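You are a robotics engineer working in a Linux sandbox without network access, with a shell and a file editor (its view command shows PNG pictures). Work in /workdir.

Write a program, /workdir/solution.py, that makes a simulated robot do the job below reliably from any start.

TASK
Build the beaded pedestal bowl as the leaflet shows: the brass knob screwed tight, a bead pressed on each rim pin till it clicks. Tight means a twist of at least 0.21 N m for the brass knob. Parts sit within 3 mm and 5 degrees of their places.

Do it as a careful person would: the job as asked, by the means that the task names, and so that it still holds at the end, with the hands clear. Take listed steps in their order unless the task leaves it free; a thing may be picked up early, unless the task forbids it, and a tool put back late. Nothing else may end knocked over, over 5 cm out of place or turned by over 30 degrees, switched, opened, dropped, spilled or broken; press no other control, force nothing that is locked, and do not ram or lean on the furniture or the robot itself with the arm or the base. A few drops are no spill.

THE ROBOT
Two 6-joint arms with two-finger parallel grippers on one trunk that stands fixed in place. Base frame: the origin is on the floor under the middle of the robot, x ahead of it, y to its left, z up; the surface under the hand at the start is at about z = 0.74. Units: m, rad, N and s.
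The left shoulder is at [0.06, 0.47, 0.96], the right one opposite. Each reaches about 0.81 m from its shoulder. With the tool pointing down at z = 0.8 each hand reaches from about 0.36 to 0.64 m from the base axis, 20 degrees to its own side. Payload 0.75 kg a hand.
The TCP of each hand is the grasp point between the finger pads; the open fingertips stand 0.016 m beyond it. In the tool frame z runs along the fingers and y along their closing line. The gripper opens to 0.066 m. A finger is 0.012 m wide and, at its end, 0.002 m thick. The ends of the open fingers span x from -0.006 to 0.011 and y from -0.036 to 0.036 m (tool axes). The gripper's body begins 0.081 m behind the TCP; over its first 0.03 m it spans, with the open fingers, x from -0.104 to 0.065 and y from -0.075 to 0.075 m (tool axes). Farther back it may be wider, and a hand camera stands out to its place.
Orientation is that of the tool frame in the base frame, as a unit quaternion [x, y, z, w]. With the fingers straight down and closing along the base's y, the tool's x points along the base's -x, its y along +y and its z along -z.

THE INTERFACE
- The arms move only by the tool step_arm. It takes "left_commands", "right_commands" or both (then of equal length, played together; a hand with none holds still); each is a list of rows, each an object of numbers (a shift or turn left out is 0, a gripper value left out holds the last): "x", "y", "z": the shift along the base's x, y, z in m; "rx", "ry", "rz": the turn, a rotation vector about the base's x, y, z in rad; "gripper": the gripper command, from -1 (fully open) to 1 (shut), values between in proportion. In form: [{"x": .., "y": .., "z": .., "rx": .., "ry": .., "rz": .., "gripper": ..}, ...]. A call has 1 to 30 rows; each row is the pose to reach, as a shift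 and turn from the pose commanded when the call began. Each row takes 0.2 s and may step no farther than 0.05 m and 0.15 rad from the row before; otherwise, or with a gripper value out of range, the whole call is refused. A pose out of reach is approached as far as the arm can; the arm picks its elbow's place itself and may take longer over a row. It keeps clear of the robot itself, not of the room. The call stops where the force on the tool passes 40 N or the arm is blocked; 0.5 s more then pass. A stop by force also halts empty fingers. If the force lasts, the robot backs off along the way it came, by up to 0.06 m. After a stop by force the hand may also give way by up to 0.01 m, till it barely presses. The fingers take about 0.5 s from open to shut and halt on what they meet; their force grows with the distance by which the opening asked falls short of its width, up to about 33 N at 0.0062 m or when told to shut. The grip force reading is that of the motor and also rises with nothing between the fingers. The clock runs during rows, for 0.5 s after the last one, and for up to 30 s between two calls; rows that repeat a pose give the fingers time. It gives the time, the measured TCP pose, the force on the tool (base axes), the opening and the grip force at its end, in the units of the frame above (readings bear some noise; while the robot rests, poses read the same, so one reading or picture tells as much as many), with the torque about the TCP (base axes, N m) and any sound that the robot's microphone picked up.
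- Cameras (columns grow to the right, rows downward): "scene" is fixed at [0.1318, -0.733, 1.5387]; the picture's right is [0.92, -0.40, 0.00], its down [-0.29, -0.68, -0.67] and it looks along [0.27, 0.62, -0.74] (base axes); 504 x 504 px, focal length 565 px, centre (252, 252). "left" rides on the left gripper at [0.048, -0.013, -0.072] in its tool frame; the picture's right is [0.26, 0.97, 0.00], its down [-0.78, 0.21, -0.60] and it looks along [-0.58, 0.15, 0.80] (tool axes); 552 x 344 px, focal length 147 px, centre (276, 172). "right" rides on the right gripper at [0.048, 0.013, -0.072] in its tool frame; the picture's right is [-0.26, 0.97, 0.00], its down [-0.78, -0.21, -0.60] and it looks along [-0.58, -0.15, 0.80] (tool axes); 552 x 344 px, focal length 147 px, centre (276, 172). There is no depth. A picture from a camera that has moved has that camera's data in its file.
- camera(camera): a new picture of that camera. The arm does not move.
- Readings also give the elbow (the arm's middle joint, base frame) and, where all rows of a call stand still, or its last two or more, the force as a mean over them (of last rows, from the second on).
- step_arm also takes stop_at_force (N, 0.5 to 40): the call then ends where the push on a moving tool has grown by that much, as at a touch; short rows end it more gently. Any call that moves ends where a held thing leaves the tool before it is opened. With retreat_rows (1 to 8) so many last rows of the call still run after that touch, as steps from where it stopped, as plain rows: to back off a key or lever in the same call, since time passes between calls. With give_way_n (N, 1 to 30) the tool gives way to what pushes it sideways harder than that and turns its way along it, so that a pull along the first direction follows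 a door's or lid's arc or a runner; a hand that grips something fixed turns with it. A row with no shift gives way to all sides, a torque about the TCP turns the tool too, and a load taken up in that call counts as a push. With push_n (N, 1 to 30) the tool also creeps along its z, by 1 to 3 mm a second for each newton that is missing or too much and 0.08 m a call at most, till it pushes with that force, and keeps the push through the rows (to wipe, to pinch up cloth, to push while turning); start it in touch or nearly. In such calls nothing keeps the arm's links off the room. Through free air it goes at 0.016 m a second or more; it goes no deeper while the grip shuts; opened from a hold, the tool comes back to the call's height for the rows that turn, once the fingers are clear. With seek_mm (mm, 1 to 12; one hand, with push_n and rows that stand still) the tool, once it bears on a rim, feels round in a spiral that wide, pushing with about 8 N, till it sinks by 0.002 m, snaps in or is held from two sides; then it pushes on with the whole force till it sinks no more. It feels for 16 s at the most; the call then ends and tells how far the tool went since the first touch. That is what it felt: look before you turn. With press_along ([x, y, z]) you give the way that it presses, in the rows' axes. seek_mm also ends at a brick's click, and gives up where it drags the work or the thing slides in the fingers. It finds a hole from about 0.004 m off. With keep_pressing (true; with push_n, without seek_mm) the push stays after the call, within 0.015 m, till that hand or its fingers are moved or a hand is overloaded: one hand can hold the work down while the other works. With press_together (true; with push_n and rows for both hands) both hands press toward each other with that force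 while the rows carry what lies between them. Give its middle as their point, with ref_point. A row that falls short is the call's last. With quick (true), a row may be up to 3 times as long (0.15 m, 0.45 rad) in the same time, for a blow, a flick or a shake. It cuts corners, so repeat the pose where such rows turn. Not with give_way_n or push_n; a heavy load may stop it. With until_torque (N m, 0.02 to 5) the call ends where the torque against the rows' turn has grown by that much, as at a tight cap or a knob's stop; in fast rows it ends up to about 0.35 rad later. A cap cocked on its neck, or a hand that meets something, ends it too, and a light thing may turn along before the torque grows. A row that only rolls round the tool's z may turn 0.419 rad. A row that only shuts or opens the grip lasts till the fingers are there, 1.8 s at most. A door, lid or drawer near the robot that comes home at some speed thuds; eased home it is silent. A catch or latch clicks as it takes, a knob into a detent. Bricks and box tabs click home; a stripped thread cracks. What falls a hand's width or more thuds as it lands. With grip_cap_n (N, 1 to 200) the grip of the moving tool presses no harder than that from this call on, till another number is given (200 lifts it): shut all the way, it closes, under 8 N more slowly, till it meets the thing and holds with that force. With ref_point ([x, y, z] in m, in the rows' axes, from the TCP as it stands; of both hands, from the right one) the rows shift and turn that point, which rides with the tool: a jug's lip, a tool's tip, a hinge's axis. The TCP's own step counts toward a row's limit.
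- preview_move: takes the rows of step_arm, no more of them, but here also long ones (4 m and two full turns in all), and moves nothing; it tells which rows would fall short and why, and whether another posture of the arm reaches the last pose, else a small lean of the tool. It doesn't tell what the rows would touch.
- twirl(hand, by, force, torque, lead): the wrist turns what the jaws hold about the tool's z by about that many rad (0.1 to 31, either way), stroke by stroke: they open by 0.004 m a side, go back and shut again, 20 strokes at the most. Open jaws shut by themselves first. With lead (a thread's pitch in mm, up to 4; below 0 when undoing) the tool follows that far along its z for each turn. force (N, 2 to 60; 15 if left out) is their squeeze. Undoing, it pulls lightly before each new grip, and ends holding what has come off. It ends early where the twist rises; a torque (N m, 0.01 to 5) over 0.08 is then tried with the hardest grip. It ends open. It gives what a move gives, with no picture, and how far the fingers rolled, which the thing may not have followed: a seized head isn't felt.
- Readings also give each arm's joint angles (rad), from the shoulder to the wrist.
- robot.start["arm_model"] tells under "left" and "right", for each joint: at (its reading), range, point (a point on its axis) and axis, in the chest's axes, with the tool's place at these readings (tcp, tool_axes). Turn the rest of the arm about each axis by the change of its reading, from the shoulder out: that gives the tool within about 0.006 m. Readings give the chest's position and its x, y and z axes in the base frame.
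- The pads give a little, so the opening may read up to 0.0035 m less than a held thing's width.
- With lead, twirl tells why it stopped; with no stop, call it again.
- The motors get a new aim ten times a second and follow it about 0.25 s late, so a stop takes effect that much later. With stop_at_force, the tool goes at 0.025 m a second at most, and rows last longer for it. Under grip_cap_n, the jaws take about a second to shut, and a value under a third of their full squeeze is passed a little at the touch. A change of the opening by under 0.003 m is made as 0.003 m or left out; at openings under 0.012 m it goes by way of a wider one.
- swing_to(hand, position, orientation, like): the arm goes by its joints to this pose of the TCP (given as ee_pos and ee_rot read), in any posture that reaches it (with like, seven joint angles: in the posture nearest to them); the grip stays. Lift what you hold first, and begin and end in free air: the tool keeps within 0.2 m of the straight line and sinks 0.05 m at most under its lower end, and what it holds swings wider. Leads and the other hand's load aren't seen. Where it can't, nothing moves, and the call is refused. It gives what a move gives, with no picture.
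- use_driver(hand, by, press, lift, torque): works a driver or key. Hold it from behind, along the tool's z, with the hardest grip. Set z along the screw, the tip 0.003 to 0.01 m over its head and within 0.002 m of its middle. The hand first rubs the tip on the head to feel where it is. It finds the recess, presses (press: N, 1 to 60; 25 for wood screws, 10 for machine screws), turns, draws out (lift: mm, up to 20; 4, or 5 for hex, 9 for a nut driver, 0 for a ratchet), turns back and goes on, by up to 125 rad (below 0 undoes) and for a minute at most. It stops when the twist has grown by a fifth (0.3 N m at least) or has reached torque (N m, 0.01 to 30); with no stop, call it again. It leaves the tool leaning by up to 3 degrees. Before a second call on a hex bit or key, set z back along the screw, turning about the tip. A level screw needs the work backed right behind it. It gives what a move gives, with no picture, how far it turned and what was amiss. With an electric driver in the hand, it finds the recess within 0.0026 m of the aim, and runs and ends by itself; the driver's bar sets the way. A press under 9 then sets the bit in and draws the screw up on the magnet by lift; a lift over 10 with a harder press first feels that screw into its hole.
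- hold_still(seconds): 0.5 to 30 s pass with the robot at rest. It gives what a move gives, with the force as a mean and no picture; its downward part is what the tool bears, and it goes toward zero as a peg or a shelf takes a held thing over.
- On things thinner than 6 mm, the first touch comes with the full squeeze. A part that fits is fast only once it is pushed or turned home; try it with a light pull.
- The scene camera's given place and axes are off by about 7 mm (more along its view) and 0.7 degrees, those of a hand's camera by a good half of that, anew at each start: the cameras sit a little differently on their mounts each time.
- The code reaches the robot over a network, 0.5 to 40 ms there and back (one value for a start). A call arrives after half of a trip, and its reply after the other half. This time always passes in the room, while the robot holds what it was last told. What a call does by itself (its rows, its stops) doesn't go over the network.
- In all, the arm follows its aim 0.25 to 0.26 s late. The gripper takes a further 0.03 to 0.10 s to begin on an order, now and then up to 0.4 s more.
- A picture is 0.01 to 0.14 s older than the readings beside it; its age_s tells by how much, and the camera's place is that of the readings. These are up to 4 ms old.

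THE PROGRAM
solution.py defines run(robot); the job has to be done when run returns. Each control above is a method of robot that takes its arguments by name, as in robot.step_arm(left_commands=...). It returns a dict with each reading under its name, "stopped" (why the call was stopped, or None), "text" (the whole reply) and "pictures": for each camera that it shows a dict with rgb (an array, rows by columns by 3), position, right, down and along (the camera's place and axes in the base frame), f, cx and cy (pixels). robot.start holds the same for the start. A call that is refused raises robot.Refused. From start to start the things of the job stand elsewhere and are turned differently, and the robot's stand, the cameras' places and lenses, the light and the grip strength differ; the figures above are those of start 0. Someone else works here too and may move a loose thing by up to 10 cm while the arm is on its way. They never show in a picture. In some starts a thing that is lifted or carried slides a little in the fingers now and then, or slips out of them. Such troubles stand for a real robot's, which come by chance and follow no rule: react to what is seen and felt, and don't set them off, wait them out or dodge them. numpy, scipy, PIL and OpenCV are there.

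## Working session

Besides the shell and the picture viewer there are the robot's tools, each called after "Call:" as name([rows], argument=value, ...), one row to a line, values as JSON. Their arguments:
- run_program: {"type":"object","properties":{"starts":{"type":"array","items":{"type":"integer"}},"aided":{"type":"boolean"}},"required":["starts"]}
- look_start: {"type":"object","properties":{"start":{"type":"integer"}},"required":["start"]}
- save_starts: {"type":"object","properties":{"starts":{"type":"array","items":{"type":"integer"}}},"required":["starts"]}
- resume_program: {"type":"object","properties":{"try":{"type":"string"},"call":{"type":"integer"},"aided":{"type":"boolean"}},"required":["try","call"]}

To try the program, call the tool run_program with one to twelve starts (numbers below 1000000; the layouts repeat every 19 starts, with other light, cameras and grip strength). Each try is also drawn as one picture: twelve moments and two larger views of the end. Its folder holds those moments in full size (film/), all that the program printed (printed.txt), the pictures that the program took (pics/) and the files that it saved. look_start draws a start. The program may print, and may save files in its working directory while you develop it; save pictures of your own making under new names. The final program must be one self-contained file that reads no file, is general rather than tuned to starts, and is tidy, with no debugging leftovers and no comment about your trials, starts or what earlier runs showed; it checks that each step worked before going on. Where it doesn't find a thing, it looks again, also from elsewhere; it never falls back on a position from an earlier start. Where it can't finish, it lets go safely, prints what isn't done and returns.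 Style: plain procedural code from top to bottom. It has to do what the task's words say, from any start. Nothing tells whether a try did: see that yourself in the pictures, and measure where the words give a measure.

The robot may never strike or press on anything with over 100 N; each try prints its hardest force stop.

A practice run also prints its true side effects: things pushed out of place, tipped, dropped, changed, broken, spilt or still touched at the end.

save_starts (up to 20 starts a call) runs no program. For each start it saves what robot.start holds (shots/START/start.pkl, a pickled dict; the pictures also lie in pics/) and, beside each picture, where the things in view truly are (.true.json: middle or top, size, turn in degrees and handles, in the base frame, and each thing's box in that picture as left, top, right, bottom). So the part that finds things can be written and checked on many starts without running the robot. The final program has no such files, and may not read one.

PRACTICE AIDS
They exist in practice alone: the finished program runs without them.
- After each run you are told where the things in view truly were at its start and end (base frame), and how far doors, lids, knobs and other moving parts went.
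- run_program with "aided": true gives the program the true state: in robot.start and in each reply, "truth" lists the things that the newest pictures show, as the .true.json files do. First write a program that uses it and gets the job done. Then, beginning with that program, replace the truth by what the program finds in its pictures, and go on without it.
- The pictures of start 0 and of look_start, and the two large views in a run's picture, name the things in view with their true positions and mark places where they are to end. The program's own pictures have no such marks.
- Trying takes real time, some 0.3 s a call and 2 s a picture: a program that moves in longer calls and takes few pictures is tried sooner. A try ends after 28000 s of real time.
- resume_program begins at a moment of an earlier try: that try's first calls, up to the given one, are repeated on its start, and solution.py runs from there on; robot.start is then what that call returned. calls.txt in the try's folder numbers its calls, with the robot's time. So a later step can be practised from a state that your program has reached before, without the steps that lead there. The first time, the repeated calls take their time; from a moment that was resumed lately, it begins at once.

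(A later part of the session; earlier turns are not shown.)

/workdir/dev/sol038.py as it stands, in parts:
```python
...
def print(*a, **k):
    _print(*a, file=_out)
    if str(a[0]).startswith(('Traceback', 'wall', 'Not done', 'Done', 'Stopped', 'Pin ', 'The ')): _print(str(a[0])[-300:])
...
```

Call:
run_program(starts=[400,401,402,403,404,405,406,407,408,409,410,411])

```text
start 400: the program ran to its end; ended at 1032 s after 671 calls; force stops 0; side effects: none; picture: runs/044_start400/film.png
truly, at the start (base frame, m): marble plinth middle [0.453, -0.147, 0.801], turned -90.0 degrees; flared foot middle [0.318, -0.022, 0.772], turned -90.0 degrees; wooden collar middle [0.303, -0.117, 0.759], turned -90.0 degrees; fluted dish middle [0.453, 0.108, 0.781], turned -90.0 degrees; brass knob middle [0.303, -0.197, 0.756], turned -90.0 degrees; rim bead middle [0.313, -0.287, 0.766], turned -90.0 degrees; rim bead middle [0.313, -0.339, 0.766], turned -90.0 degrees; rim bead middle [0.313, -0.391, 0.766], turned -90.0 degrees; rim bead middle [0.313, -0.443, 0.766], turned -90.0 degrees; rim bead middle [0.383, -0.287, 0.766], turned -90.0 degrees; rim bead middle [0.383, -0.339, 0.766], turned -90.0 degrees; rim bead middle [0.383, -0.391, 0.766], turned -90.0 degrees; rim bead middle [0.383, -0.443, 0.766], turned -90.0 degrees; rim bead middle [0.453, -0.287, 0.766], turned -90.0 degrees; rim bead middle [0.453, -0.339, 0.766], turned -90.0 degrees; rim bead middle [0.453, -0.391, 0.766], turned -90.0 degrees
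truly, at the end (base frame, m): marble plinth middle [0.453, -0.151, 0.801], turned -94.0 degrees; flared foot middle [0.453, -0.15, 0.79], turned -93.0 degrees; wooden collar middle [0.452, -0.15, 0.829], turned -94.0 degrees; fluted dish middle [0.452, -0.15, 0.877], turned -94.0 degrees; brass knob middle [0.453, -0.151, 0.856], turned -68.0 degrees; rim bead middle [0.381, -0.185, 0.909], turned -91.0 degrees; rim bead middle [0.418, -0.079, 0.909], turned 149.0 degrees; rim bead middle [0.447, -0.229, 0.909], turned -90.0 degrees; rim bead middle [0.531, -0.156, 0.909], turned -169.0 degrees; rim bead middle [0.487, -0.221, 0.909], turned -60.0 degrees; rim bead middle [0.387, -0.106, 0.909], turned -122.0 degrees; rim bead middle [0.523, -0.115, 0.909], turned -106.0 degrees; rim bead middle [0.458, -0.071, 0.909], turned -154.0 degrees; rim bead middle [0.518, -0.194, 0.909], turned -119.0 degrees; rim bead middle [0.408, -0.216, 0.909], turned -46.0 degrees; rim bead middle [0.497, -0.085, 0.909], turned 178.0 degrees
Done.

start 401: the program ran to its end; ended at 1104 s after 682 calls; force stops 0; side effects: none; picture: runs/044_start401/film.png
truly, at the start (base frame, m): marble plinth middle [0.453, -0.147, 0.801], turned -90.0 degrees; flared foot middle [0.318, -0.022, 0.772], turned -90.0 degrees; wooden collar middle [0.303, -0.117, 0.759], turned -90.0 degrees; fluted dish middle [0.453, 0.108, 0.781], turned -90.0 degrees; brass knob middle [0.303, -0.197, 0.756], turned -90.0 degrees; rim bead middle [0.313, -0.287, 0.766], turned -90.0 degrees; rim bead middle [0.313, -0.339, 0.766], turned -90.0 degrees; rim bead middle [0.313, -0.391, 0.766], turned -90.0 degrees; rim bead middle [0.313, -0.443, 0.766], turned -90.0 degrees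; rim bead middle [0.383, -0.287, 0.766], turned -90.0 degrees; rim bead middle [0.383, -0.339, 0.766], turned -90.0 degrees; rim bead middle [0.383, -0.391, 0.766], turned -90.0 degrees; rim bead middle [0.383, -0.443, 0.766], turned -90.0 degrees; rim bead middle [0.453, -0.287, 0.766], turned -90.0 degrees; rim bead middle [0.453, -0.339, 0.766], turned -90.0 degrees; rim bead middle [0.453, -0.391, 0.766], turned -90.0 degrees
truly, at the end (base frame, m): marble plinth middle [0.451, -0.149, 0.801], turned -91.0 degrees; flared foot middle [0.451, -0.149, 0.79], turned -92.0 degrees; wooden collar middle [0.451, -0.149, 0.829], turned -92.0 degrees; fluted dish middle [0.452, -0.149, 0.877], turned -92.0 degrees; brass knob middle [0.451, -0.149, 0.856], turned -66.0 degrees; rim bead middle [0.383, -0.187, 0.909], turned -92.0 degrees; rim bead middle [0.415, -0.08, 0.909], turned -137.0 degrees; rim bead middle [0.45, -0.228, 0.909], turned -91.0 degrees; rim bead middle [0.531, -0.151, 0.909], turned -165.0 degrees; rim bead middle [0.49, -0.219, 0.909], turned 162.0 degrees; rim bead middle [0.385, -0.108, 0.909], turned -107.0 degrees; rim bead middle [0.522, -0.112, 0.909], turned -102.0 degrees; rim bead middle [0.454, -0.07, 0.909], turned -135.0 degrees; rim bead middle [0.519, -0.191, 0.909], turned -121.0 degrees; rim bead middle [0.411, -0.216, 0.909], turned -16.0 degrees; rim bead middle [0.494, -0.082, 0.909], turned -153.0 degrees
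Done.

start 402: the program ran to its end; ended at 1038 s after 657 calls; force stops 0; side effects: none; picture: runs/044_start402/film.png
truly, at the start (base frame, m): marble plinth middle [0.449, -0.132, 0.801], turned -88.0 degrees; flared foot middle [0.31, -0.011, 0.772], turned -88.0 degrees; wooden collar middle [0.298, -0.106, 0.759], turned -88.0 degrees; fluted dish middle [0.441, 0.123, 0.781], turned -88.0 degrees; brass knob middle [0.3, -0.186, 0.756], turned -88.0 degrees; rim bead middle [0.313, -0.276, 0.766], turned -88.0 degrees; rim bead middle [0.314, -0.328, 0.766], turned -88.0 degrees; rim bead middle [0.316, -0.38, 0.766], turned -88.0 degrees; rim bead middle [0.317, -0.432, 0.766], turned -88.0 degrees; rim bead middle [0.383, -0.274, 0.766], turned -88.0 degrees; rim bead middle [0.384, -0.326, 0.766], turned -88.0 degrees; rim bead middle [0.386, -0.378, 0.766], turned -88.0 degrees; rim bead middle [0.387, -0.43, 0.766], turned -88.0 degrees; rim bead middle [0.453, -0.272, 0.766], turned -88.0 degrees; rim bead middle [0.454, -0.324, 0.766], turned -88.0 degrees; rim bead middle [0.456, -0.376, 0.766], turned -88.0 degrees
truly, at the end (base frame, m): marble plinth middle [0.449, -0.133, 0.801], turned -89.0 degrees; flared foot middle [0.449, -0.133, 0.79], turned -89.0 degrees; wooden collar middle [0.449, -0.132, 0.829], turned -89.0 degrees; fluted dish middle [0.449, -0.132, 0.877], turned -89.0 degrees; brass knob middle [0.449, -0.133, 0.856], turned -65.0 degrees; rim bead middle [0.381, -0.173, 0.909], turned -90.0 degrees; rim bead middle [0.409, -0.065, 0.909], turned -162.0 degrees; rim bead middle [0.45, -0.211, 0.909], turned -90.0 degrees; rim bead middle [0.528, -0.131, 0.909], turned -164.0 degrees;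 rim bead middle [0.489, -0.2, 0.909], turned -74.0 degrees; rim bead middle [0.38, -0.094, 0.909], turned -114.0 degrees; rim bead middle [0.517, -0.092, 0.909], turned -120.0 degrees; rim bead middle [0.448, -0.054, 0.909], turned -130.0 degrees; rim bead middle [0.518, -0.171, 0.909], turned -103.0 degrees; rim bead middle [0.41, -0.201, 0.909], turned -46.0 degrees; rim bead middle [0.488, -0.064, 0.909], turned -179.0 degrees
Done.

start 403: the program ran to its end; ended at 1091 s after 698 calls; force stops 0; side effects: none; picture: runs/044_start403/film.png
truly, at the start (base frame, m): marble plinth middle [0.453, -0.16, 0.801], turned -89.0 degrees; flared foot middle [0.316, -0.037, 0.772], turned -89.0 degrees; wooden collar middle [0.303, -0.132, 0.759], turned -89.0 degrees; fluted dish middle [0.449, 0.095, 0.781], turned -89.0 degrees; brass knob middle [0.304, -0.212, 0.756], turned -89.0 degrees; rim bead middle [0.315, -0.302, 0.766], turned -89.0 degrees; rim bead middle [0.316, -0.354, 0.766], turned -89.0 degrees; rim bead middle [0.317, -0.406, 0.766], turned -89.0 degrees; rim bead middle [0.318, -0.458, 0.766], turned -89.0 degrees; rim bead middle [0.385, -0.301, 0.766], turned -89.0 degrees; rim bead middle [0.386, -0.353, 0.766], turned -89.0 degrees; rim bead middle [0.387, -0.405, 0.766], turned -89.0 degrees; rim bead middle [0.388, -0.457, 0.766], turned -89.0 degrees; rim bead middle [0.455, -0.3, 0.766], turned -89.0 degrees; rim bead middle [0.456, -0.352, 0.766], turned -89.0 degrees; rim bead middle [0.457, -0.404, 0.766], turned -89.0 degrees
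truly, at the end (base frame, m): marble plinth middle [0.452, -0.162, 0.801], turned -90.0 degrees; flared foot middle [0.452, -0.162, 0.79], turned -90.0 degrees; wooden collar middle [0.452, -0.161, 0.829], turned -91.0 degrees; fluted dish middle [0.452, -0.161, 0.877], turned -91.0 degrees; brass knob middle [0.452, -0.162, 0.856], turned -66.0 degrees; rim bead middle [0.382, -0.2, 0.909], turned -90.0 degrees; rim bead middle [0.413, -0.092, 0.909], turned 165.0 degrees; rim bead middle [0.45, -0.24, 0.909], turned -87.0 degrees; rim bead middle [0.531, -0.163, 0.909], turned -150.0 degrees; rim bead middle [0.49, -0.231, 0.909], turned -61.0 degrees; rim bead middle [0.384, -0.121, 0.909], turned -89.0 degrees; rim bead middle [0.521, -0.123, 0.909], turned -104.0 degrees; rim bead middle [0.453, -0.082, 0.909], turned -135.0 degrees; rim bead middle [0.519, -0.202, 0.909], turned -105.0 degrees; rim bead middle [0.411, -0.229, 0.909], turned -30.0 degrees; rim bead middle [0.492, -0.094, 0.909], turned -179.0 degrees
Done.

start 404: the program ran to its end; ended at 1051 s after 681 calls; force stops 0; side effects: none; picture: runs/044_start404/film.png
truly, at the start (base frame, m): marble plinth middle [0.453, -0.147, 0.801], turned -90.0 degrees; flared foot middle [0.318, -0.022, 0.772], turned -90.0 degrees; wooden collar middle [0.303, -0.117, 0.759], turned -90.0 degrees; fluted dish middle [0.453, 0.108, 0.781], turned -90.0 degrees; brass knob middle [0.303, -0.197, 0.756], turned -90.0 degrees; rim bead middle [0.313, -0.287, 0.766], turned -90.0 degrees; rim bead middle [0.313, -0.339, 0.766], turned -90.0 degrees; rim bead middle [0.313, -0.391, 0.766], turned -90.0 degrees; rim bead middle [0.313, -0.443, 0.766], turned -90.0 degrees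; rim bead middle [0.383, -0.287, 0.766], turned -90.0 degrees; rim bead middle [0.383, -0.339, 0.766], turned -90.0 degrees; rim bead middle [0.383, -0.391, 0.766], turned -90.0 degrees; rim bead middle [0.383, -0.443, 0.766], turned -90.0 degrees; rim bead middle [0.453, -0.287, 0.766], turned -90.0 degrees; rim bead middle [0.453, -0.339, 0.766], turned -90.0 degrees; rim bead middle [0.453, -0.391, 0.766], turned -90.0 degrees
truly, at the end (base frame, m): marble plinth middle [0.451, -0.148, 0.801], turned -92.0 degrees; flared foot middle [0.451, -0.149, 0.79], turned -92.0 degrees; wooden collar middle [0.451, -0.149, 0.829], turned -91.0 degrees; fluted dish middle [0.451, -0.149, 0.877], turned -94.0 degrees; brass knob middle [0.451, -0.148, 0.856], turned -66.0 degrees; rim bead middle [0.38, -0.184, 0.909], turned -91.0 degrees; rim bead middle [0.416, -0.078, 0.909], turned 149.0 degrees; rim bead middle [0.446, -0.228, 0.909], turned -93.0 degrees; rim bead middle [0.53, -0.154, 0.909], turned -150.0 degrees; rim bead middle [0.486, -0.22, 0.909], turned -60.0 degrees; rim bead middle [0.385, -0.105, 0.909], turned -121.0 degrees; rim bead middle [0.522, -0.114, 0.909], turned -105.0 degrees; rim bead middle [0.456, -0.07, 0.909], turned -133.0 degrees; rim bead middle [0.517, -0.193, 0.909], turned -135.0 degrees; rim bead middle [0.407, -0.215, 0.909], turned -32.0 degrees; rim bead middle [0.495, -0.084, 0.909], turned 179.0 degrees
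Done.

start 405: the program ran to its end; ended at 1054 s after 666 calls; force stops 0; side effects: none; picture: runs/044_start405/film.png
truly, at the start (base frame, m): marble plinth middle [0.453, -0.147, 0.801], turned -90.0 degrees; flared foot middle [0.318, -0.022, 0.772], turned -90.0 degrees; wooden collar middle [0.303, -0.117, 0.759], turned -90.0 degrees; fluted dish middle [0.453, 0.108, 0.781], turned -90.0 degrees; brass knob middle [0.303, -0.197, 0.756], turned -90.0 degrees; rim bead middle [0.313, -0.287, 0.766], turned -90.0 degrees; rim bead middle [0.313, -0.339, 0.766], turned -90.0 degrees; rim bead middle [0.313, -0.391, 0.766], turned -90.0 degrees; rim bead middle [0.313, -0.443, 0.766], turned -90.0 degrees; rim bead middle [0.383, -0.287, 0.766], turned -90.0 degrees; rim bead middle [0.383, -0.339, 0.766], turned -90.0 degrees; rim bead middle [0.383, -0.391, 0.766], turned -90.0 degrees; rim bead middle [0.383, -0.443, 0.766], turned -90.0 degrees; rim bead middle [0.453, -0.287, 0.766], turned -90.0 degrees; rim bead middle [0.453, -0.339, 0.766], turned -90.0 degrees; rim bead middle [0.453, -0.391, 0.766], turned -90.0 degrees
truly, at the end (base frame, m): marble plinth middle [0.451, -0.15, 0.801], turned -91.0 degrees; flared foot middle [0.451, -0.15, 0.79], turned -91.0 degrees; wooden collar middle [0.451, -0.15, 0.829], turned -90.0 degrees; fluted dish middle [0.451, -0.15, 0.877], turned -93.0 degrees; brass knob middle [0.451, -0.15, 0.856], turned -66.0 degrees; rim bead middle [0.38, -0.186, 0.909], turned -91.0 degrees; rim bead middle [0.415, -0.079, 0.909], turned 149.0 degrees; rim bead middle [0.447, -0.229, 0.909], turned -91.0 degrees; rim bead middle [0.53, -0.154, 0.909], turned -151.0 degrees; rim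 bead middle [0.487, -0.22, 0.909], turned -55.0 degrees; rim bead middle [0.384, -0.107, 0.909], turned -121.0 degrees; rim bead middle [0.521, -0.114, 0.909], turned -103.0 degrees; rim bead middle [0.455, -0.071, 0.909], turned -134.0 degrees; rim bead middle [0.517, -0.193, 0.909], turned -135.0 degrees; rim bead middle [0.408, -0.216, 0.909], turned -31.0 degrees; rim bead middle [0.494, -0.083, 0.909], turned -178.0 degrees
Done.

start 406: the program ran to its end; ended at 1254 s after 776 calls; force stops 0; side effects: none; picture: runs/044_start406/film.png
truly, at the start (base frame, m): marble plinth middle [0.456, -0.136, 0.801], turned -90.0 degrees; flared foot middle [0.321, -0.012, 0.772], turned -90.0 degrees; wooden collar middle [0.306, -0.107, 0.759], turned -90.0 degrees; fluted dish middle [0.455, 0.119, 0.781], turned -90.0 degrees; brass knob middle [0.307, -0.187, 0.756], turned -90.0 degrees; rim bead middle [0.317, -0.277, 0.766], turned -90.0 degrees; rim bead middle [0.317, -0.329, 0.766], turned -90.0 degrees; rim bead middle [0.317, -0.381, 0.766], turned -90.0 degrees; rim bead middle [0.318, -0.433, 0.766], turned -90.0 degrees; rim bead middle [0.387, -0.276, 0.766], turned -90.0 degrees; rim bead middle [0.387, -0.328, 0.766], turned -90.0 degrees; rim bead middle [0.387, -0.38, 0.766], turned -90.0 degrees; rim bead middle [0.388, -0.432, 0.766], turned -90.0 degrees; rim bead middle [0.457, -0.276, 0.766], turned -90.0 degrees; rim bead middle [0.457, -0.328, 0.766], turned -90.0 degrees; rim bead middle [0.457, -0.38, 0.766], turned -90.0 degrees
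truly, at the end (base frame, m): marble plinth middle [0.457, -0.14, 0.801], turned -94.0 degrees; flared foot middle [0.457, -0.14, 0.79], turned -94.0 degrees; wooden collar middle [0.457, -0.141, 0.829], turned -94.0 degrees; fluted dish middle [0.457, -0.14, 0.877], turned -95.0 degrees; brass knob middle [0.457, -0.14, 0.856], turned -68.0 degrees; rim bead middle [0.385, -0.174, 0.909], turned -94.0 degrees; rim bead middle [0.423, -0.069, 0.909], turned 147.0 degrees; rim bead middle [0.451, -0.219, 0.909], turned 15.0 degrees; rim bead middle [0.536, -0.147, 0.909], turned -168.0 degrees; rim bead middle [0.491, -0.212, 0.909], turned -62.0 degrees; rim bead middle [0.392, -0.096, 0.909], turned -124.0 degrees; rim bead middle [0.528, -0.106, 0.909], turned -107.0 degrees; rim bead middle [0.463, -0.062, 0.909], turned -139.0 degrees; rim bead middle [0.522, -0.185, 0.909], turned -121.0 degrees; rim bead middle [0.412, -0.205, 0.909], turned -30.0 degrees; rim bead middle [0.502, -0.075, 0.909], turned 179.0 degrees
Done.

start 407: the program ran to its end; ended at 1106 s after 703 calls; force stops 0; side effects: none; picture: runs/044_start407/film.png
truly, at the start (base frame, m): marble plinth middle [0.444, -0.169, 0.801], turned -87.0 degrees; flared foot middle [0.303, -0.051, 0.772], turned -87.0 degrees; wooden collar middle [0.293, -0.146, 0.759], turned -87.0 degrees; fluted dish middle [0.432, 0.086, 0.781], turned -87.0 degrees; brass knob middle [0.296, -0.226, 0.756], turned -87.0 degrees; rim bead middle [0.311, -0.316, 0.766], turned -87.0 degrees; rim bead middle [0.313, -0.367, 0.766], turned -87.0 degrees; rim bead middle [0.316, -0.419, 0.766], turned -87.0 degrees; rim bead middle [0.318, -0.471, 0.766], turned -87.0 degrees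; rim bead middle [0.381, -0.312, 0.766], turned -87.0 degrees; rim bead middle [0.383, -0.364, 0.766], turned -87.0 degrees; rim bead middle [0.386, -0.416, 0.766], turned -87.0 degrees; rim bead middle [0.388, -0.468, 0.766], turned -87.0 degrees; rim bead middle [0.451, -0.309, 0.766], turned -87.0 degrees; rim bead middle [0.453, -0.361, 0.766], turned -87.0 degrees; rim bead middle [0.456, -0.413, 0.766], turned -87.0 degrees
truly, at the end (base frame, m): marble plinth middle [0.443, -0.171, 0.801], turned -88.0 degrees; flared foot middle [0.442, -0.171, 0.79], turned -88.0 degrees; wooden collar middle [0.443, -0.171, 0.829], turned -88.0 degrees; fluted dish middle [0.442, -0.171, 0.877], turned -89.0 degrees; brass knob middle [0.443, -0.171, 0.856], turned -75.0 degrees; rim bead middle [0.375, -0.212, 0.909], turned -87.0 degrees; rim bead middle [0.402, -0.103, 0.909], turned 152.0 degrees; rim bead middle [0.444, -0.25, 0.909], turned -89.0 degrees; rim bead middle [0.521, -0.169, 0.909], turned -148.0 degrees; rim bead middle [0.483, -0.239, 0.909], turned -58.0 degrees; rim bead middle [0.373, -0.133, 0.909], turned -103.0 degrees; rim bead middle [0.51, -0.13, 0.909], turned -108.0 degrees; rim bead middle [0.441, -0.092, 0.909], turned -102.0 degrees; rim bead middle [0.511, -0.209, 0.909], turned -116.0 degrees; rim bead middle [0.404, -0.24, 0.909], turned -27.0 degrees; rim bead middle [0.481, -0.102, 0.909], turned -164.0 degrees
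The foot slipped out of the fingers.
Done.

start 408: the program ran to its end; ended at 1248 s after 735 calls; force stops 0; side effects: none; picture: runs/044_start408/film.png
truly, at the start (base frame, m): marble plinth middle [0.453, -0.147, 0.801], turned -90.0 degrees; flared foot middle [0.318, -0.022, 0.772], turned -90.0 degrees; wooden collar middle [0.303, -0.117, 0.759], turned -90.0 degrees; fluted dish middle [0.453, 0.108, 0.781], turned -90.0 degrees; brass knob middle [0.303, -0.197, 0.756], turned -90.0 degrees; rim bead middle [0.313, -0.287, 0.766], turned -90.0 degrees; rim bead middle [0.313, -0.339, 0.766], turned -90.0 degrees; rim bead middle [0.313, -0.391, 0.766], turned -90.0 degrees; rim bead middle [0.313, -0.443, 0.766], turned -90.0 degrees; rim bead middle [0.383, -0.287, 0.766], turned -90.0 degrees; rim bead middle [0.383, -0.339, 0.766], turned -90.0 degrees; rim bead middle [0.383, -0.391, 0.766], turned -90.0 degrees; rim bead middle [0.383, -0.443, 0.766], turned -90.0 degrees; rim bead middle [0.453, -0.287, 0.766], turned -90.0 degrees; rim bead middle [0.453, -0.339, 0.766], turned -90.0 degrees; rim bead middle [0.453, -0.391, 0.766], turned -90.0 degrees
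truly, at the end (base frame, m): marble plinth middle [0.451, -0.149, 0.801], turned -91.0 degrees; flared foot middle [0.451, -0.149, 0.79], turned -91.0 degrees; wooden collar middle [0.451, -0.149, 0.829], turned -91.0 degrees; fluted dish middle [0.45, -0.149, 0.877], turned -92.0 degrees; brass knob middle [0.451, -0.149, 0.856], turned -66.0 degrees; rim bead middle [0.384, -0.107, 0.909], turned -150.0 degrees; rim bead middle [0.493, -0.082, 0.909], turned 136.0 degrees; rim bead middle [0.447, -0.228, 0.909], turned -91.0 degrees; rim bead middle [0.408, -0.216, 0.909], turned -59.0 degrees; rim bead middle [0.414, -0.079, 0.909], turned -179.0 degrees; rim bead middle [0.52, -0.112, 0.909], turned -109.0 degrees; rim bead middle [0.454, -0.07, 0.909], turned -139.0 degrees; rim bead middle [0.487, -0.219, 0.909], turned -46.0 degrees; rim bead middle [0.38, -0.186, 0.909], turned -91.0 degrees; rim bead middle [0.517, -0.191, 0.909], turned -119.0 degrees; rim bead middle [0.371, -0.146, 0.909], turned -91.0 degrees
Done.

start 409: the program ran to its end; ended at 1035 s after 657 calls; force stops 0; side effects: none; picture: runs/044_start409/film.png
truly, at the start (base frame, m): marble plinth middle [0.453, -0.147, 0.801], turned -90.0 degrees; flared foot middle [0.318, -0.022, 0.772], turned -90.0 degrees; wooden collar middle [0.303, -0.117, 0.759], turned -90.0 degrees; fluted dish middle [0.453, 0.108, 0.781], turned -90.0 degrees; brass knob middle [0.303, -0.197, 0.756], turned -90.0 degrees; rim bead middle [0.313, -0.287, 0.766], turned -90.0 degrees; rim bead middle [0.313, -0.339, 0.766], turned -90.0 degrees; rim bead middle [0.313, -0.391, 0.766], turned -90.0 degrees; rim bead middle [0.313, -0.443, 0.766], turned -90.0 degrees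; rim bead middle [0.383, -0.287, 0.766], turned -90.0 degrees; rim bead middle [0.383, -0.339, 0.766], turned -90.0 degrees; rim bead middle [0.383, -0.391, 0.766], turned -90.0 degrees; rim bead middle [0.383, -0.443, 0.766], turned -90.0 degrees; rim bead middle [0.453, -0.287, 0.766], turned -90.0 degrees; rim bead middle [0.453, -0.339, 0.766], turned -90.0 degrees; rim bead middle [0.453, -0.391, 0.766], turned -90.0 degrees
truly, at the end (base frame, m): marble plinth middle [0.449, -0.147, 0.801], turned -90.0 degrees; flared foot middle [0.449, -0.148, 0.79], turned -90.0 degrees; wooden collar middle [0.449, -0.147, 0.829], turned -90.0 degrees; fluted dish middle [0.449, -0.148, 0.877], turned -91.0 degrees; brass knob middle [0.449, -0.147, 0.856], turned -64.0 degrees; rim bead middle [0.38, -0.186, 0.909], turned -92.0 degrees; rim bead middle [0.412, -0.078, 0.909], turned -152.0 degrees; rim bead middle [0.448, -0.227, 0.909], turned -91.0 degrees; rim bead middle [0.528, -0.15, 0.909], turned -151.0 degrees; rim bead middle [0.487, -0.217, 0.909], turned -76.0 degrees; rim bead middle [0.382, -0.107, 0.909], turned -107.0 degrees; rim bead middle [0.519, -0.11, 0.909], turned -121.0 degrees; rim bead middle [0.451, -0.069, 0.909], turned -137.0 degrees; rim bead middle [0.517, -0.189, 0.909], turned -121.0 degrees; rim bead middle [0.408, -0.215, 0.909], turned -32.0 degrees; rim bead middle [0.491, -0.08, 0.909], turned 165.0 degrees
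Done.

start 410: the program ran to its end; ended at 983 s after 637 calls; force stops 0; side effects: none; picture: runs/044_start410/film.png
truly, at the start (base frame, m): marble plinth middle [0.453, -0.147, 0.801], turned -90.0 degrees; flared foot middle [0.318, -0.022, 0.772], turned -90.0 degrees; wooden collar middle [0.303, -0.117, 0.759], turned -90.0 degrees; fluted dish middle [0.453, 0.108, 0.781], turned -90.0 degrees; brass knob middle [0.303, -0.197, 0.756], turned -90.0 degrees; rim bead middle [0.313, -0.287, 0.766], turned -90.0 degrees; rim bead middle [0.313, -0.339, 0.766], turned -90.0 degrees; rim bead middle [0.313, -0.391, 0.766], turned -90.0 degrees; rim bead middle [0.313, -0.443, 0.766], turned -90.0 degrees; rim bead middle [0.383, -0.287, 0.766], turned -90.0 degrees; rim bead middle [0.383, -0.339, 0.766], turned -90.0 degrees; rim bead middle [0.383, -0.391, 0.766], turned -90.0 degrees; rim bead middle [0.383, -0.443, 0.766], turned -90.0 degrees; rim bead middle [0.453, -0.287, 0.766], turned -90.0 degrees; rim bead middle [0.453, -0.339, 0.766], turned -90.0 degrees; rim bead middle [0.453, -0.391, 0.766], turned -90.0 degrees
truly, at the end (base frame, m): marble plinth middle [0.452, -0.15, 0.801], turned -92.0 degrees; flared foot middle [0.452, -0.149, 0.79], turned -91.0 degrees; wooden collar middle [0.452, -0.149, 0.829], turned -92.0 degrees; fluted dish middle [0.453, -0.15, 0.877], turned -92.0 degrees; brass knob middle [0.452, -0.15, 0.856], turned -66.0 degrees; rim bead middle [0.383, -0.186, 0.909], turned -91.0 degrees; rim bead middle [0.416, -0.08, 0.909], turned 149.0 degrees; rim bead middle [0.449, -0.229, 0.909], turned -90.0 degrees; rim bead middle [0.532, -0.153, 0.909], turned -151.0 degrees;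 rim bead middle [0.489, -0.22, 0.909], turned -59.0 degrees; rim bead middle [0.386, -0.107, 0.909], turned -118.0 degrees; rim bead middle [0.523, -0.113, 0.909], turned -104.0 degrees; rim bead middle [0.456, -0.071, 0.909], turned -136.0 degrees; rim bead middle [0.519, -0.192, 0.909], turned -136.0 degrees; rim bead middle [0.41, -0.216, 0.909], turned -31.0 degrees; rim bead middle [0.495, -0.083, 0.909], turned 179.0 degrees
Done.

start 411: the program ran to its end; ended at 1009 s after 650 calls; force stops 0; side effects: none; picture: runs/044_start411/film.png
truly, at the start (base frame, m): marble plinth middle [0.453, -0.147, 0.801], turned -90.0 degrees; flared foot middle [0.318, -0.022, 0.772], turned -90.0 degrees; wooden collar middle [0.303, -0.117, 0.759], turned -90.0 degrees; fluted dish middle [0.453, 0.108, 0.781], turned -90.0 degrees; brass knob middle [0.303, -0.197, 0.756], turned -90.0 degrees; rim bead middle [0.313, -0.287, 0.766], turned -90.0 degrees; rim bead middle [0.313, -0.339, 0.766], turned -90.0 degrees; rim bead middle [0.313, -0.391, 0.766], turned -90.0 degrees; rim bead middle [0.313, -0.443, 0.766], turned -90.0 degrees; rim bead middle [0.383, -0.287, 0.766], turned -90.0 degrees; rim bead middle [0.383, -0.339, 0.766], turned -90.0 degrees; rim bead middle [0.383, -0.391, 0.766], turned -90.0 degrees; rim bead middle [0.383, -0.443, 0.766], turned -90.0 degrees; rim bead middle [0.453, -0.287, 0.766], turned -90.0 degrees; rim bead middle [0.453, -0.339, 0.766], turned -90.0 degrees; rim bead middle [0.453, -0.391, 0.766], turned -90.0 degrees
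truly, at the end (base frame, m): marble plinth middle [0.452, -0.149, 0.801], turned -90.0 degrees; flared foot middle [0.452, -0.148, 0.79], turned -90.0 degrees; wooden collar middle [0.452, -0.148, 0.829], turned -90.0 degrees; fluted dish middle [0.452, -0.148, 0.877], turned -90.0 degrees; brass knob middle [0.452, -0.149, 0.856], turned -62.0 degrees; rim bead middle [0.383, -0.187, 0.909], turned -91.0 degrees; rim bead middle [0.412, -0.079, 0.909], turned -150.0 degrees; rim bead middle [0.451, -0.227, 0.909], turned -91.0 degrees; rim bead middle [0.531, -0.148, 0.909], turned -167.0 degrees; rim bead middle [0.491, -0.217, 0.909], turned -62.0 degrees; rim bead middle [0.383, -0.108, 0.909], turned -120.0 degrees; rim bead middle [0.52, -0.109, 0.909], turned -120.0 degrees; rim bead middle [0.452, -0.069, 0.909], turned -138.0 degrees; rim bead middle [0.52, -0.188, 0.909], turned -121.0 degrees; rim bead middle [0.412, -0.216, 0.909], turned -42.0 degrees; rim bead middle [0.491, -0.08, 0.909], turned 164.0 degrees
Done.
```

View /workdir/runs/044_start407/film.png

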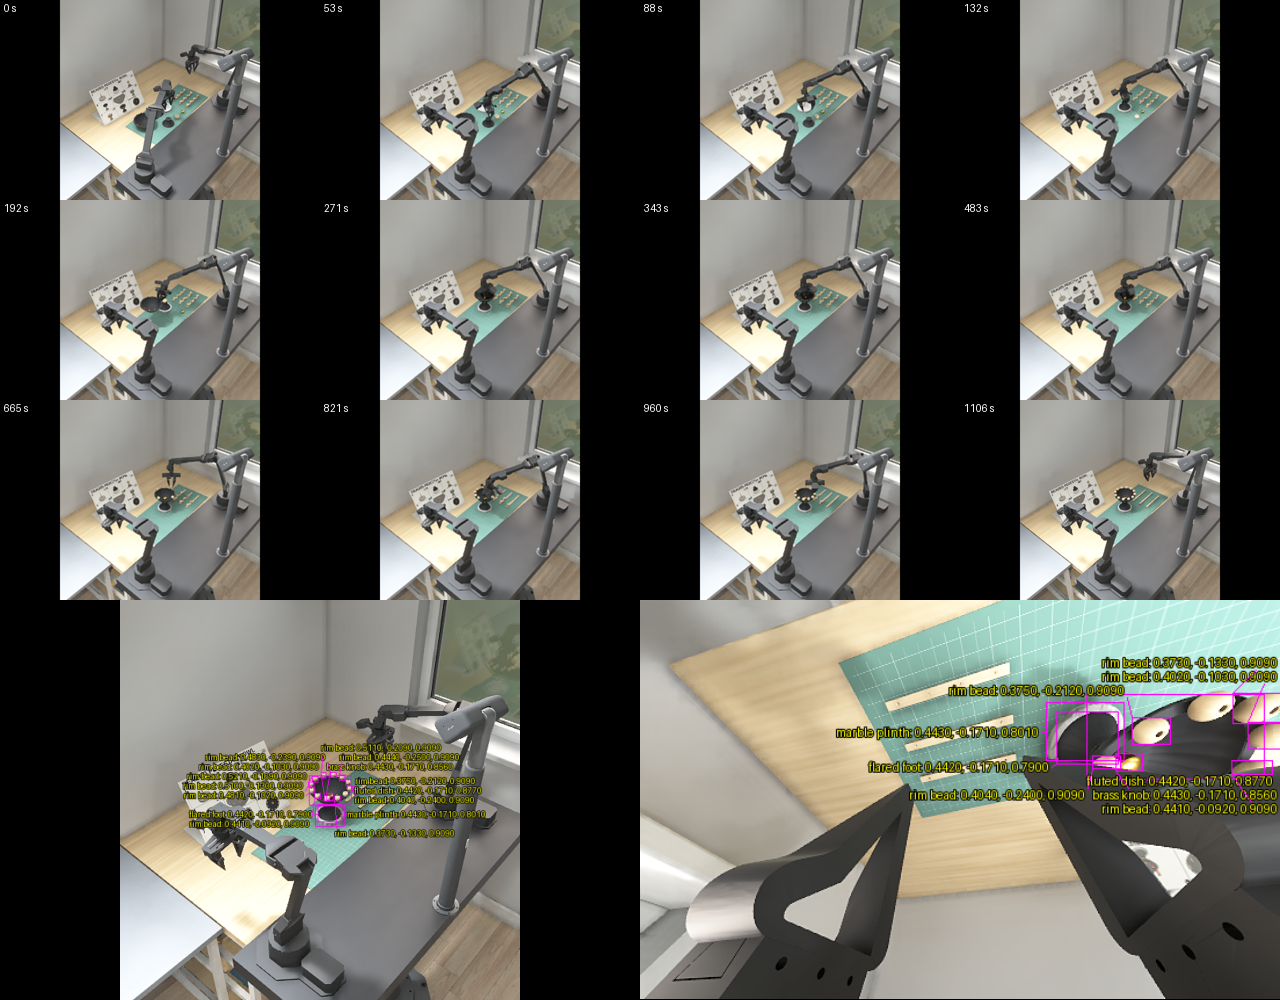

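```bash
cd /workdir && cp solution.py dev/final044.txt && mkdir -p dev/bak044 && cp dev/p[1-5]_*.py dev/bak044/ && ls runs/044_start407 && head -30 runs/044_start407/calls.txt | cut -c1-250 && cat runs/044_start407/printed.txt
```

```text
calls.txt
film
film.png
pics
printed.txt
solution.py
1 3.1 s step_arm
2 4.2 s swing_to
3 4.2 s camera
4 6.2 s step_arm
5 6.3 s camera
6 9.9 s step_arm
7 9.9 s camera
8 12.4 s step_arm
9 12.4 s camera
10 16.6 s step_arm
11 16.7 s camera
12 19.9 s step_arm
13 20.0 s camera
14 23.0 s step_arm
15 23.0 s camera
16 26.3 s step_arm
17 26.3 s camera
18 27.6 s step_arm
19 27.7 s camera
20 30.4 s step_arm
21 30.4 s camera
22 34.7 s step_arm
23 34.7 s camera
24 37.5 s step_arm
25 37.6 s camera
26 52.6 s step_arm
27 52.7 s camera
28 54.1 s step_arm
29 54.1 s camera
30 56.0 s step_arm
The foot slipped out of the fingers.
Done.
```

```bash
cd /workdir && python - <<'E'
import re
for s in (410,406,408,407,403):
    L=[l.split() for l in open(f'runs/044_start{s}/calls.txt')]
    seq=''.join({'step_arm':'s','camera':'C','swing_to':'W','hold_still':'H'}.get(l[3],'?') for l in L)
    print(s,len(L))
    for i in range(0,len(seq),130): print('  %3d'%(i+1),seq[i:i+130])
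E
ls runs/044_start406/pics | head; ls runs/044_start406/pics | wc -l
```

```text
410 637
    1 sWCsCsCsCsCsCsCsCsCsCsCsCsCsCssCssCsCsCsssssCssCsssCsCsssssCssCsCsCsssCssCsssCsCssssCssCsCsCssssssCssCssssCsCssCssCsCsCssssCssssss
  131 sssssssssssssssssssssssssssssssssssssssssssssssssssssssssssssssssssssssssssssssssssssssssssssWssCsCsssssssssCssCsCsCsssssCsssCssss
  261 ssssCsCsssssCssCsCsCsssCssssCssssssCsCsssssCssCsCsCsssssCsssCssssssssssssCsCsssssCssCsCsCsssCsssCsssssssCsCssssCssCsCsCsssssCsssCs
  391 ssssssssCsCsssssCsssCsCsCssssCsssCsssssssssssCsCsssssssssCsssCsCsCssssCsssCsssssssssCsCssssCssCsCsCssssCssssCsssssssssCsCssssCssCs
  521 CsCsssCsssCssssssssCsCssssCssCsCsCssssCsssCsssssssCsCsssssssCssCsCsCssssCsssCsssssssCsCssssCssCsCsCsssCsssCssssssssss
406 776
    1 sWCsCsCsCsCsCsCsCsCsCsCsCsCsCsssssCssCsCsCssssCssCsssCsCssssCssCsCsCsssssssCssCsssCsCsssssCssCsCsCsssssCssCssssCsCssssCssCsCsCssCs
  131 sssssssssssssssssssssssssssssssssssssssssssssssssssssssssssssssssssssssssssssssssssssssssssssssssssWssCsCssCssCsCsCsssssCsssCsssss
  261 sCsCssCssCsCsCssssCssssCssssssssCsCssssCssCsCsCsCsssCssssssssCsCsssssssssCssCsCsCssCsssCsCsCssssssssCsssCsssssssCsCsCsCssCssCssCsC
  391 sCsCsCsCsCsCsssssCssCssssssCssCssCssCssCssCsssCsCsssssCsssCsssssCssCssCssCssCssCssCsCsssssCssCsCsCsssssCsssCsssssCsCsssssssCssCsCs
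  521 CsssssssCsssCsssssCsCsssssCsssCsCsCssssCsssCsssssssssCsCsssssCsssCsCsCssssCsssCsssssssssssCsCssssCssCsCsCsCssssCssssssssssssssCsCs
  651 ssssCssCsCsCssssssCssssCssssssssssCsCsssssCssCsCsCsCsssCsssssssCsCssCssCsCsCssssssCsssCsssssssCsCsssssCssCsCsCssssCsssCsssssss
408 735
    1 sWCsCsCsCsCsCsCsCsCsCsCsCsCsCssssssCssCsCsCsssCssCsssCsCsssssssssCssCsCsCsssssssCssCsssCsCssssCssCsCsCssssCssCssssCsCssCssCsCsCsss
  131 ssCssssssssssssssssssssssssssssssssssssssssssssssssssssssssssssssssssssssssssssssssssssssssssssssssWssCsCsssssssCssCsCsCssssssCsss
  261 CsssssssssCsCssCssCsCsCsssssCssssCsssssssssCsCssssCssCsCsCssssssCsssCsssssssCsCssCssCsCsCssssCsssCssssssssCsCssCssCsCsCssssssCsssC
  391 sssssssCsCsssssCsssCsCsCsssssCsssCsssssCsCsssssssCsssCsCsCsssssCsssCsssssssssCsCssssssssCssCsCsCssssCssssCsssssssssCsCssssssssCssC
  521 sCsCssssCssssCssssssssssCsCsssssssssCssCsCsCssssssCsssCsssssssCsCsssssCssCsCsCsssssCsssCssssssssssCssCsssCssCsCsCsCssCssCssCssCsCs
  651 sCssCssCssCssCsCsssCsssCssCsCssCssCssCsssCssCssCsCsssssssCssCsCsCssssssssCsssCsssssss
407 703
    1 sWCsCsCsCsCsCsCsCsCsCsCsCsCsCsssssHsWsCsCssCsCssCssCsCsCsssssCssCsCsCsssssssCssCsssCsCsssssCssCsCsCssssCssCsssCsCsssssssssCssCsCsC
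  131 sssssCssCssssCsCsssssssssCssCsCsCssssssssCssssssssssssssssssssssssssssssssssssssssssssssssssssssssssssssssssssssssssssssssssssssss
  261 ssssssssssssWssCsCssssssssCssCsCsCsssssCsssCssssssssCsCssCssCsCsCsssssCssssCsssssssssCsCsssssCssCsCsCssssCsssCsssssssssCsCssssCssC
  391 sCsCssssCsssCssssssssCsCssssCssCsCsCssssCsssCssssssssssCsCssssssssCsssCsCsCsssCsssCssssssssCsCsssssssssCsssCsCsCssssssssCsssCsssss
  521 ssssCsCssssssCssCsCsCssssssssCssssCsssssssssssCsCssssCssCsCsCssssCsssCssssssssssCsCsssssCssCsCsCssssssCsssCssssssssCsCsssssssssCss
  651 CsCsCsCsssCsssssssCsCsssssCssCsCsCsssCsssCsssssssssss
403 698
    1 sWCsCsCsCsCsCsCsCsCsCsCsCsCsCsssssCssCsCsCsssCssCsssCsCsssssssssCssCsCsCsssssCssCsssCsCssssssCssCsCsCsssssssCssCsCsCssssssssCssCss
  131 ssCsCsssssssssCssCsCsCsssCsssssssssssssssssssssssssssssssssssssssssssssssssssssssssssssssssssssssssssssssssssssssssssssssssssssWss
  261 CsCsssssCssCsCsCssssssCsCsCssssssCsssCssssssssCsCsssssCssCsCsCssssssCssssCsssssssssssCsCsssssCssCsCsCssssssssCsssCssssssssCsCsssss
  391 ssssCssCsCsCsssssssCsssCssssssssCsCssssssssCssCsCsCsssssssCsssCssssssssCsCsssssCsssCsCsCsssCsssCssssssssCsCssssssCsssCsCsCssssCsss
  521 CsssssssssCsCssssCssCsCsCssssCssssCsssssssssCsCssssCssCsCsCsCssssCsssssssssCsCssssCssCsCsCssssssssCsssCssssssssCsCssssCssCsCsCssss
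  651 ssssCsssCsssssssCsCssssssCssCsCsCsssCsssCsssssss
000_left.json
000_left.png
000_right.json
000_right.png
000_scene.json
000_scene.png
003_right.json
003_right.png
006_right.json
006_right.png
372
```

```bash
cd /workdir && cat > dev/sheet.py <<'E'
import sys,glob,os
from PIL import Image, ImageDraw
run,a,b,out=sys.argv[1],int(sys.argv[2]),int(sys.argv[3]),sys.argv[4]
cols=int(sys.argv[5]) if len(sys.argv)>5 else 4
fs=[f for f in sorted(glob.glob(f'runs/{run}/pics/*_right.png')) if a<=int(os.path.basename(f).split('_')[0])<=b]
w,h=414,258
im=Image.new('RGB',(cols*w,((len(fs)+cols-1)//cols)*h))
for i,f in enumerate(fs):
    t=Image.open(f).resize((w,h)); ImageDraw.Draw(t).text((4,4),os.path.basename(f)[:3],fill=(255,0,0)); im.paste(t,((i%cols)*w,(i//cols)*h))
im.save(out); print(len(fs))
E
python - <<'E'
import glob,os
for s in (406,408,407):
    print(s,[int(os.path.basename(f)[:3]) for f in sorted(glob.glob(f'runs/044_start{s}/pics/*_right.png'))])
E
grep -n camera runs/044_start406/calls.txt | awk '{print $1}' | cut -d: -f1 | tr '\n' ' '
```

```text
406 [0, 3, 6, 8, 11, 13, 16, 18, 21, 23, 25, 28, 30, 33, 35, 42, 46, 48, 51, 57, 61, 66, 68, 74, 78, 80, 82, 92, 95, 101, 103, 110, 114, 116, 119, 126, 130, 136, 138, 144, 147, 149, 151, 155, 272, 274, 277, 281, 283, 285, 291, 295, 303, 305, 308, 311, 313, 315, 320, 326, 335, 337, 342, 346, 348, 350, 352, 356, 366, 368, 378, 381, 383, 385, 389, 393, 395, 397, 406, 410, 419, 421, 423, 425, 428, 431, 435, 437, 439, 441, 443, 445, 448, 450, 456, 459, 466, 469, 473, 476, 479, 482, 486, 488, 495, 499, 505, 508, 512, 515, 518, 521, 524, 526, 532, 536, 538, 540, 546, 550, 556, 558, 566, 569, 572, 574, 582, 586, 592, 594, 600, 605, 607, 609, 614, 618, 628, 630, 636, 641, 643, 645, 650, 654, 666, 668, 673, 676, 679, 681, 683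, 688, 703, 705, 711, 714, 717, 719, 726, 731, 742, 744, 750, 753, 756, 758, 760, 764, 772, 774, 777, 780, 782, 784, 791, 795, 803, 805, 812, 815, 817, 819, 824, 828]
408 [0, 3, 6, 8, 11, 13, 16, 18, 21, 23, 25, 28, 30, 33, 35, 44, 47, 50, 52, 57, 61, 66, 68, 81, 84, 86, 89, 98, 102, 107, 109, 115, 118, 121, 123, 129, 133, 139, 141, 144, 148, 150, 152, 159, 272, 274, 282, 285, 287, 289, 297, 301, 312, 314, 317, 320, 322, 324, 331, 336, 347, 349, 354, 357, 359, 361, 368, 373, 381, 383, 386, 390, 392, 394, 399, 403, 412, 414, 417, 421, 423, 425, 432, 436, 444, 446, 453, 457, 459, 461, 467, 471, 478, 480, 488, 492, 495, 497, 503, 507, 517, 519, 529, 532, 534, 536, 541, 546, 557, 559, 568, 571, 573, 575, 580, 586, 597, 599, 609, 612, 614, 616, 624, 628, 636, 638, 644, 647, 649, 651, 658, 662, 673, 676, 680, 683, 686, 688, 690, 693, 696, 699, 702, 704, 707, 710, 713, 717, 720, 722, 726, 730, 733, 735, 738, 742, 745, 749, 752, 755, 757, 765, 768, 771, 773, 782, 786]
407 [0, 3, 6, 8, 11, 13, 16, 18, 21, 23, 25, 28, 30, 33, 35, 48, 51, 55, 57, 61, 64, 67, 69, 76, 80, 82, 84, 94, 98, 102, 104, 111, 115, 117, 119, 125, 128, 133, 135, 146, 150, 152, 154, 161, 165, 171, 173, 184, 187, 189, 192, 202, 316, 318, 328, 331, 333, 335, 341, 345, 355, 357, 360, 363, 365, 367, 374, 379, 389, 391, 398, 401, 403, 405, 410, 414, 425, 427, 432, 435, 437, 439, 445, 449, 458, 460, 465, 469, 471, 473, 478, 482, 493, 495, 505, 509, 511, 513, 517, 521, 531, 533, 543, 547, 549, 552, 561, 565, 575, 577, 585, 588, 590, 592, 601, 606, 619, 621, 626, 629, 631, 633, 638, 642, 654, 656, 662, 665, 667, 669, 676, 680, 690, 692, 702, 705, 707, 709, 711, 715, 723, 725, 732, 735, 737, 739, 743, 747]
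3 5 7 9 11 13 15 17 19 21 23 25 27 29 35 38 40 42 47 50 54 56 61 64 66 68 76 79 83 85 91 94 96 98 104 107 112 114 119 122 124 126 129 233 235 238 241 243 245 251 255 262 264 267 270 272 274 279 284 293 295 300 303 305 307 309 313 322 324 334 337 339 341 344 348 350 352 361 365 373 375 377 379 382 385 388 390 392 394 396 398 400 402 408 411 418 421 424 427 430 433 437 439 445 449 455 458 461 464 467 470 473 475 481 484 486 488 494 498 504 506 514 517 519 521 529 533 539 541 547 551 553 555 560 564 574 576 582 586 588 590 595 599 611 613 618 621 623 625 627 632 647 649 655 658 660 662 669 674 685 687 693 696 698 700 702 706 714 716 719 722 724 726 733 737 745 747 753 756 758 760 765 769 
```

```bash
cd /workdir && python dev/sheet.py 044_start406 419 490 /tmp/s406.png 4; python dev/sheet.py 044_start406 495 550 /tmp/s406b.png 4; python dev/sheet.py 044_start408 673 790 /tmp/s408.png 5; python dev/sheet.py 044_start407 33 84 /tmp/s407.png 4
```

```text
24
16
35
14
```

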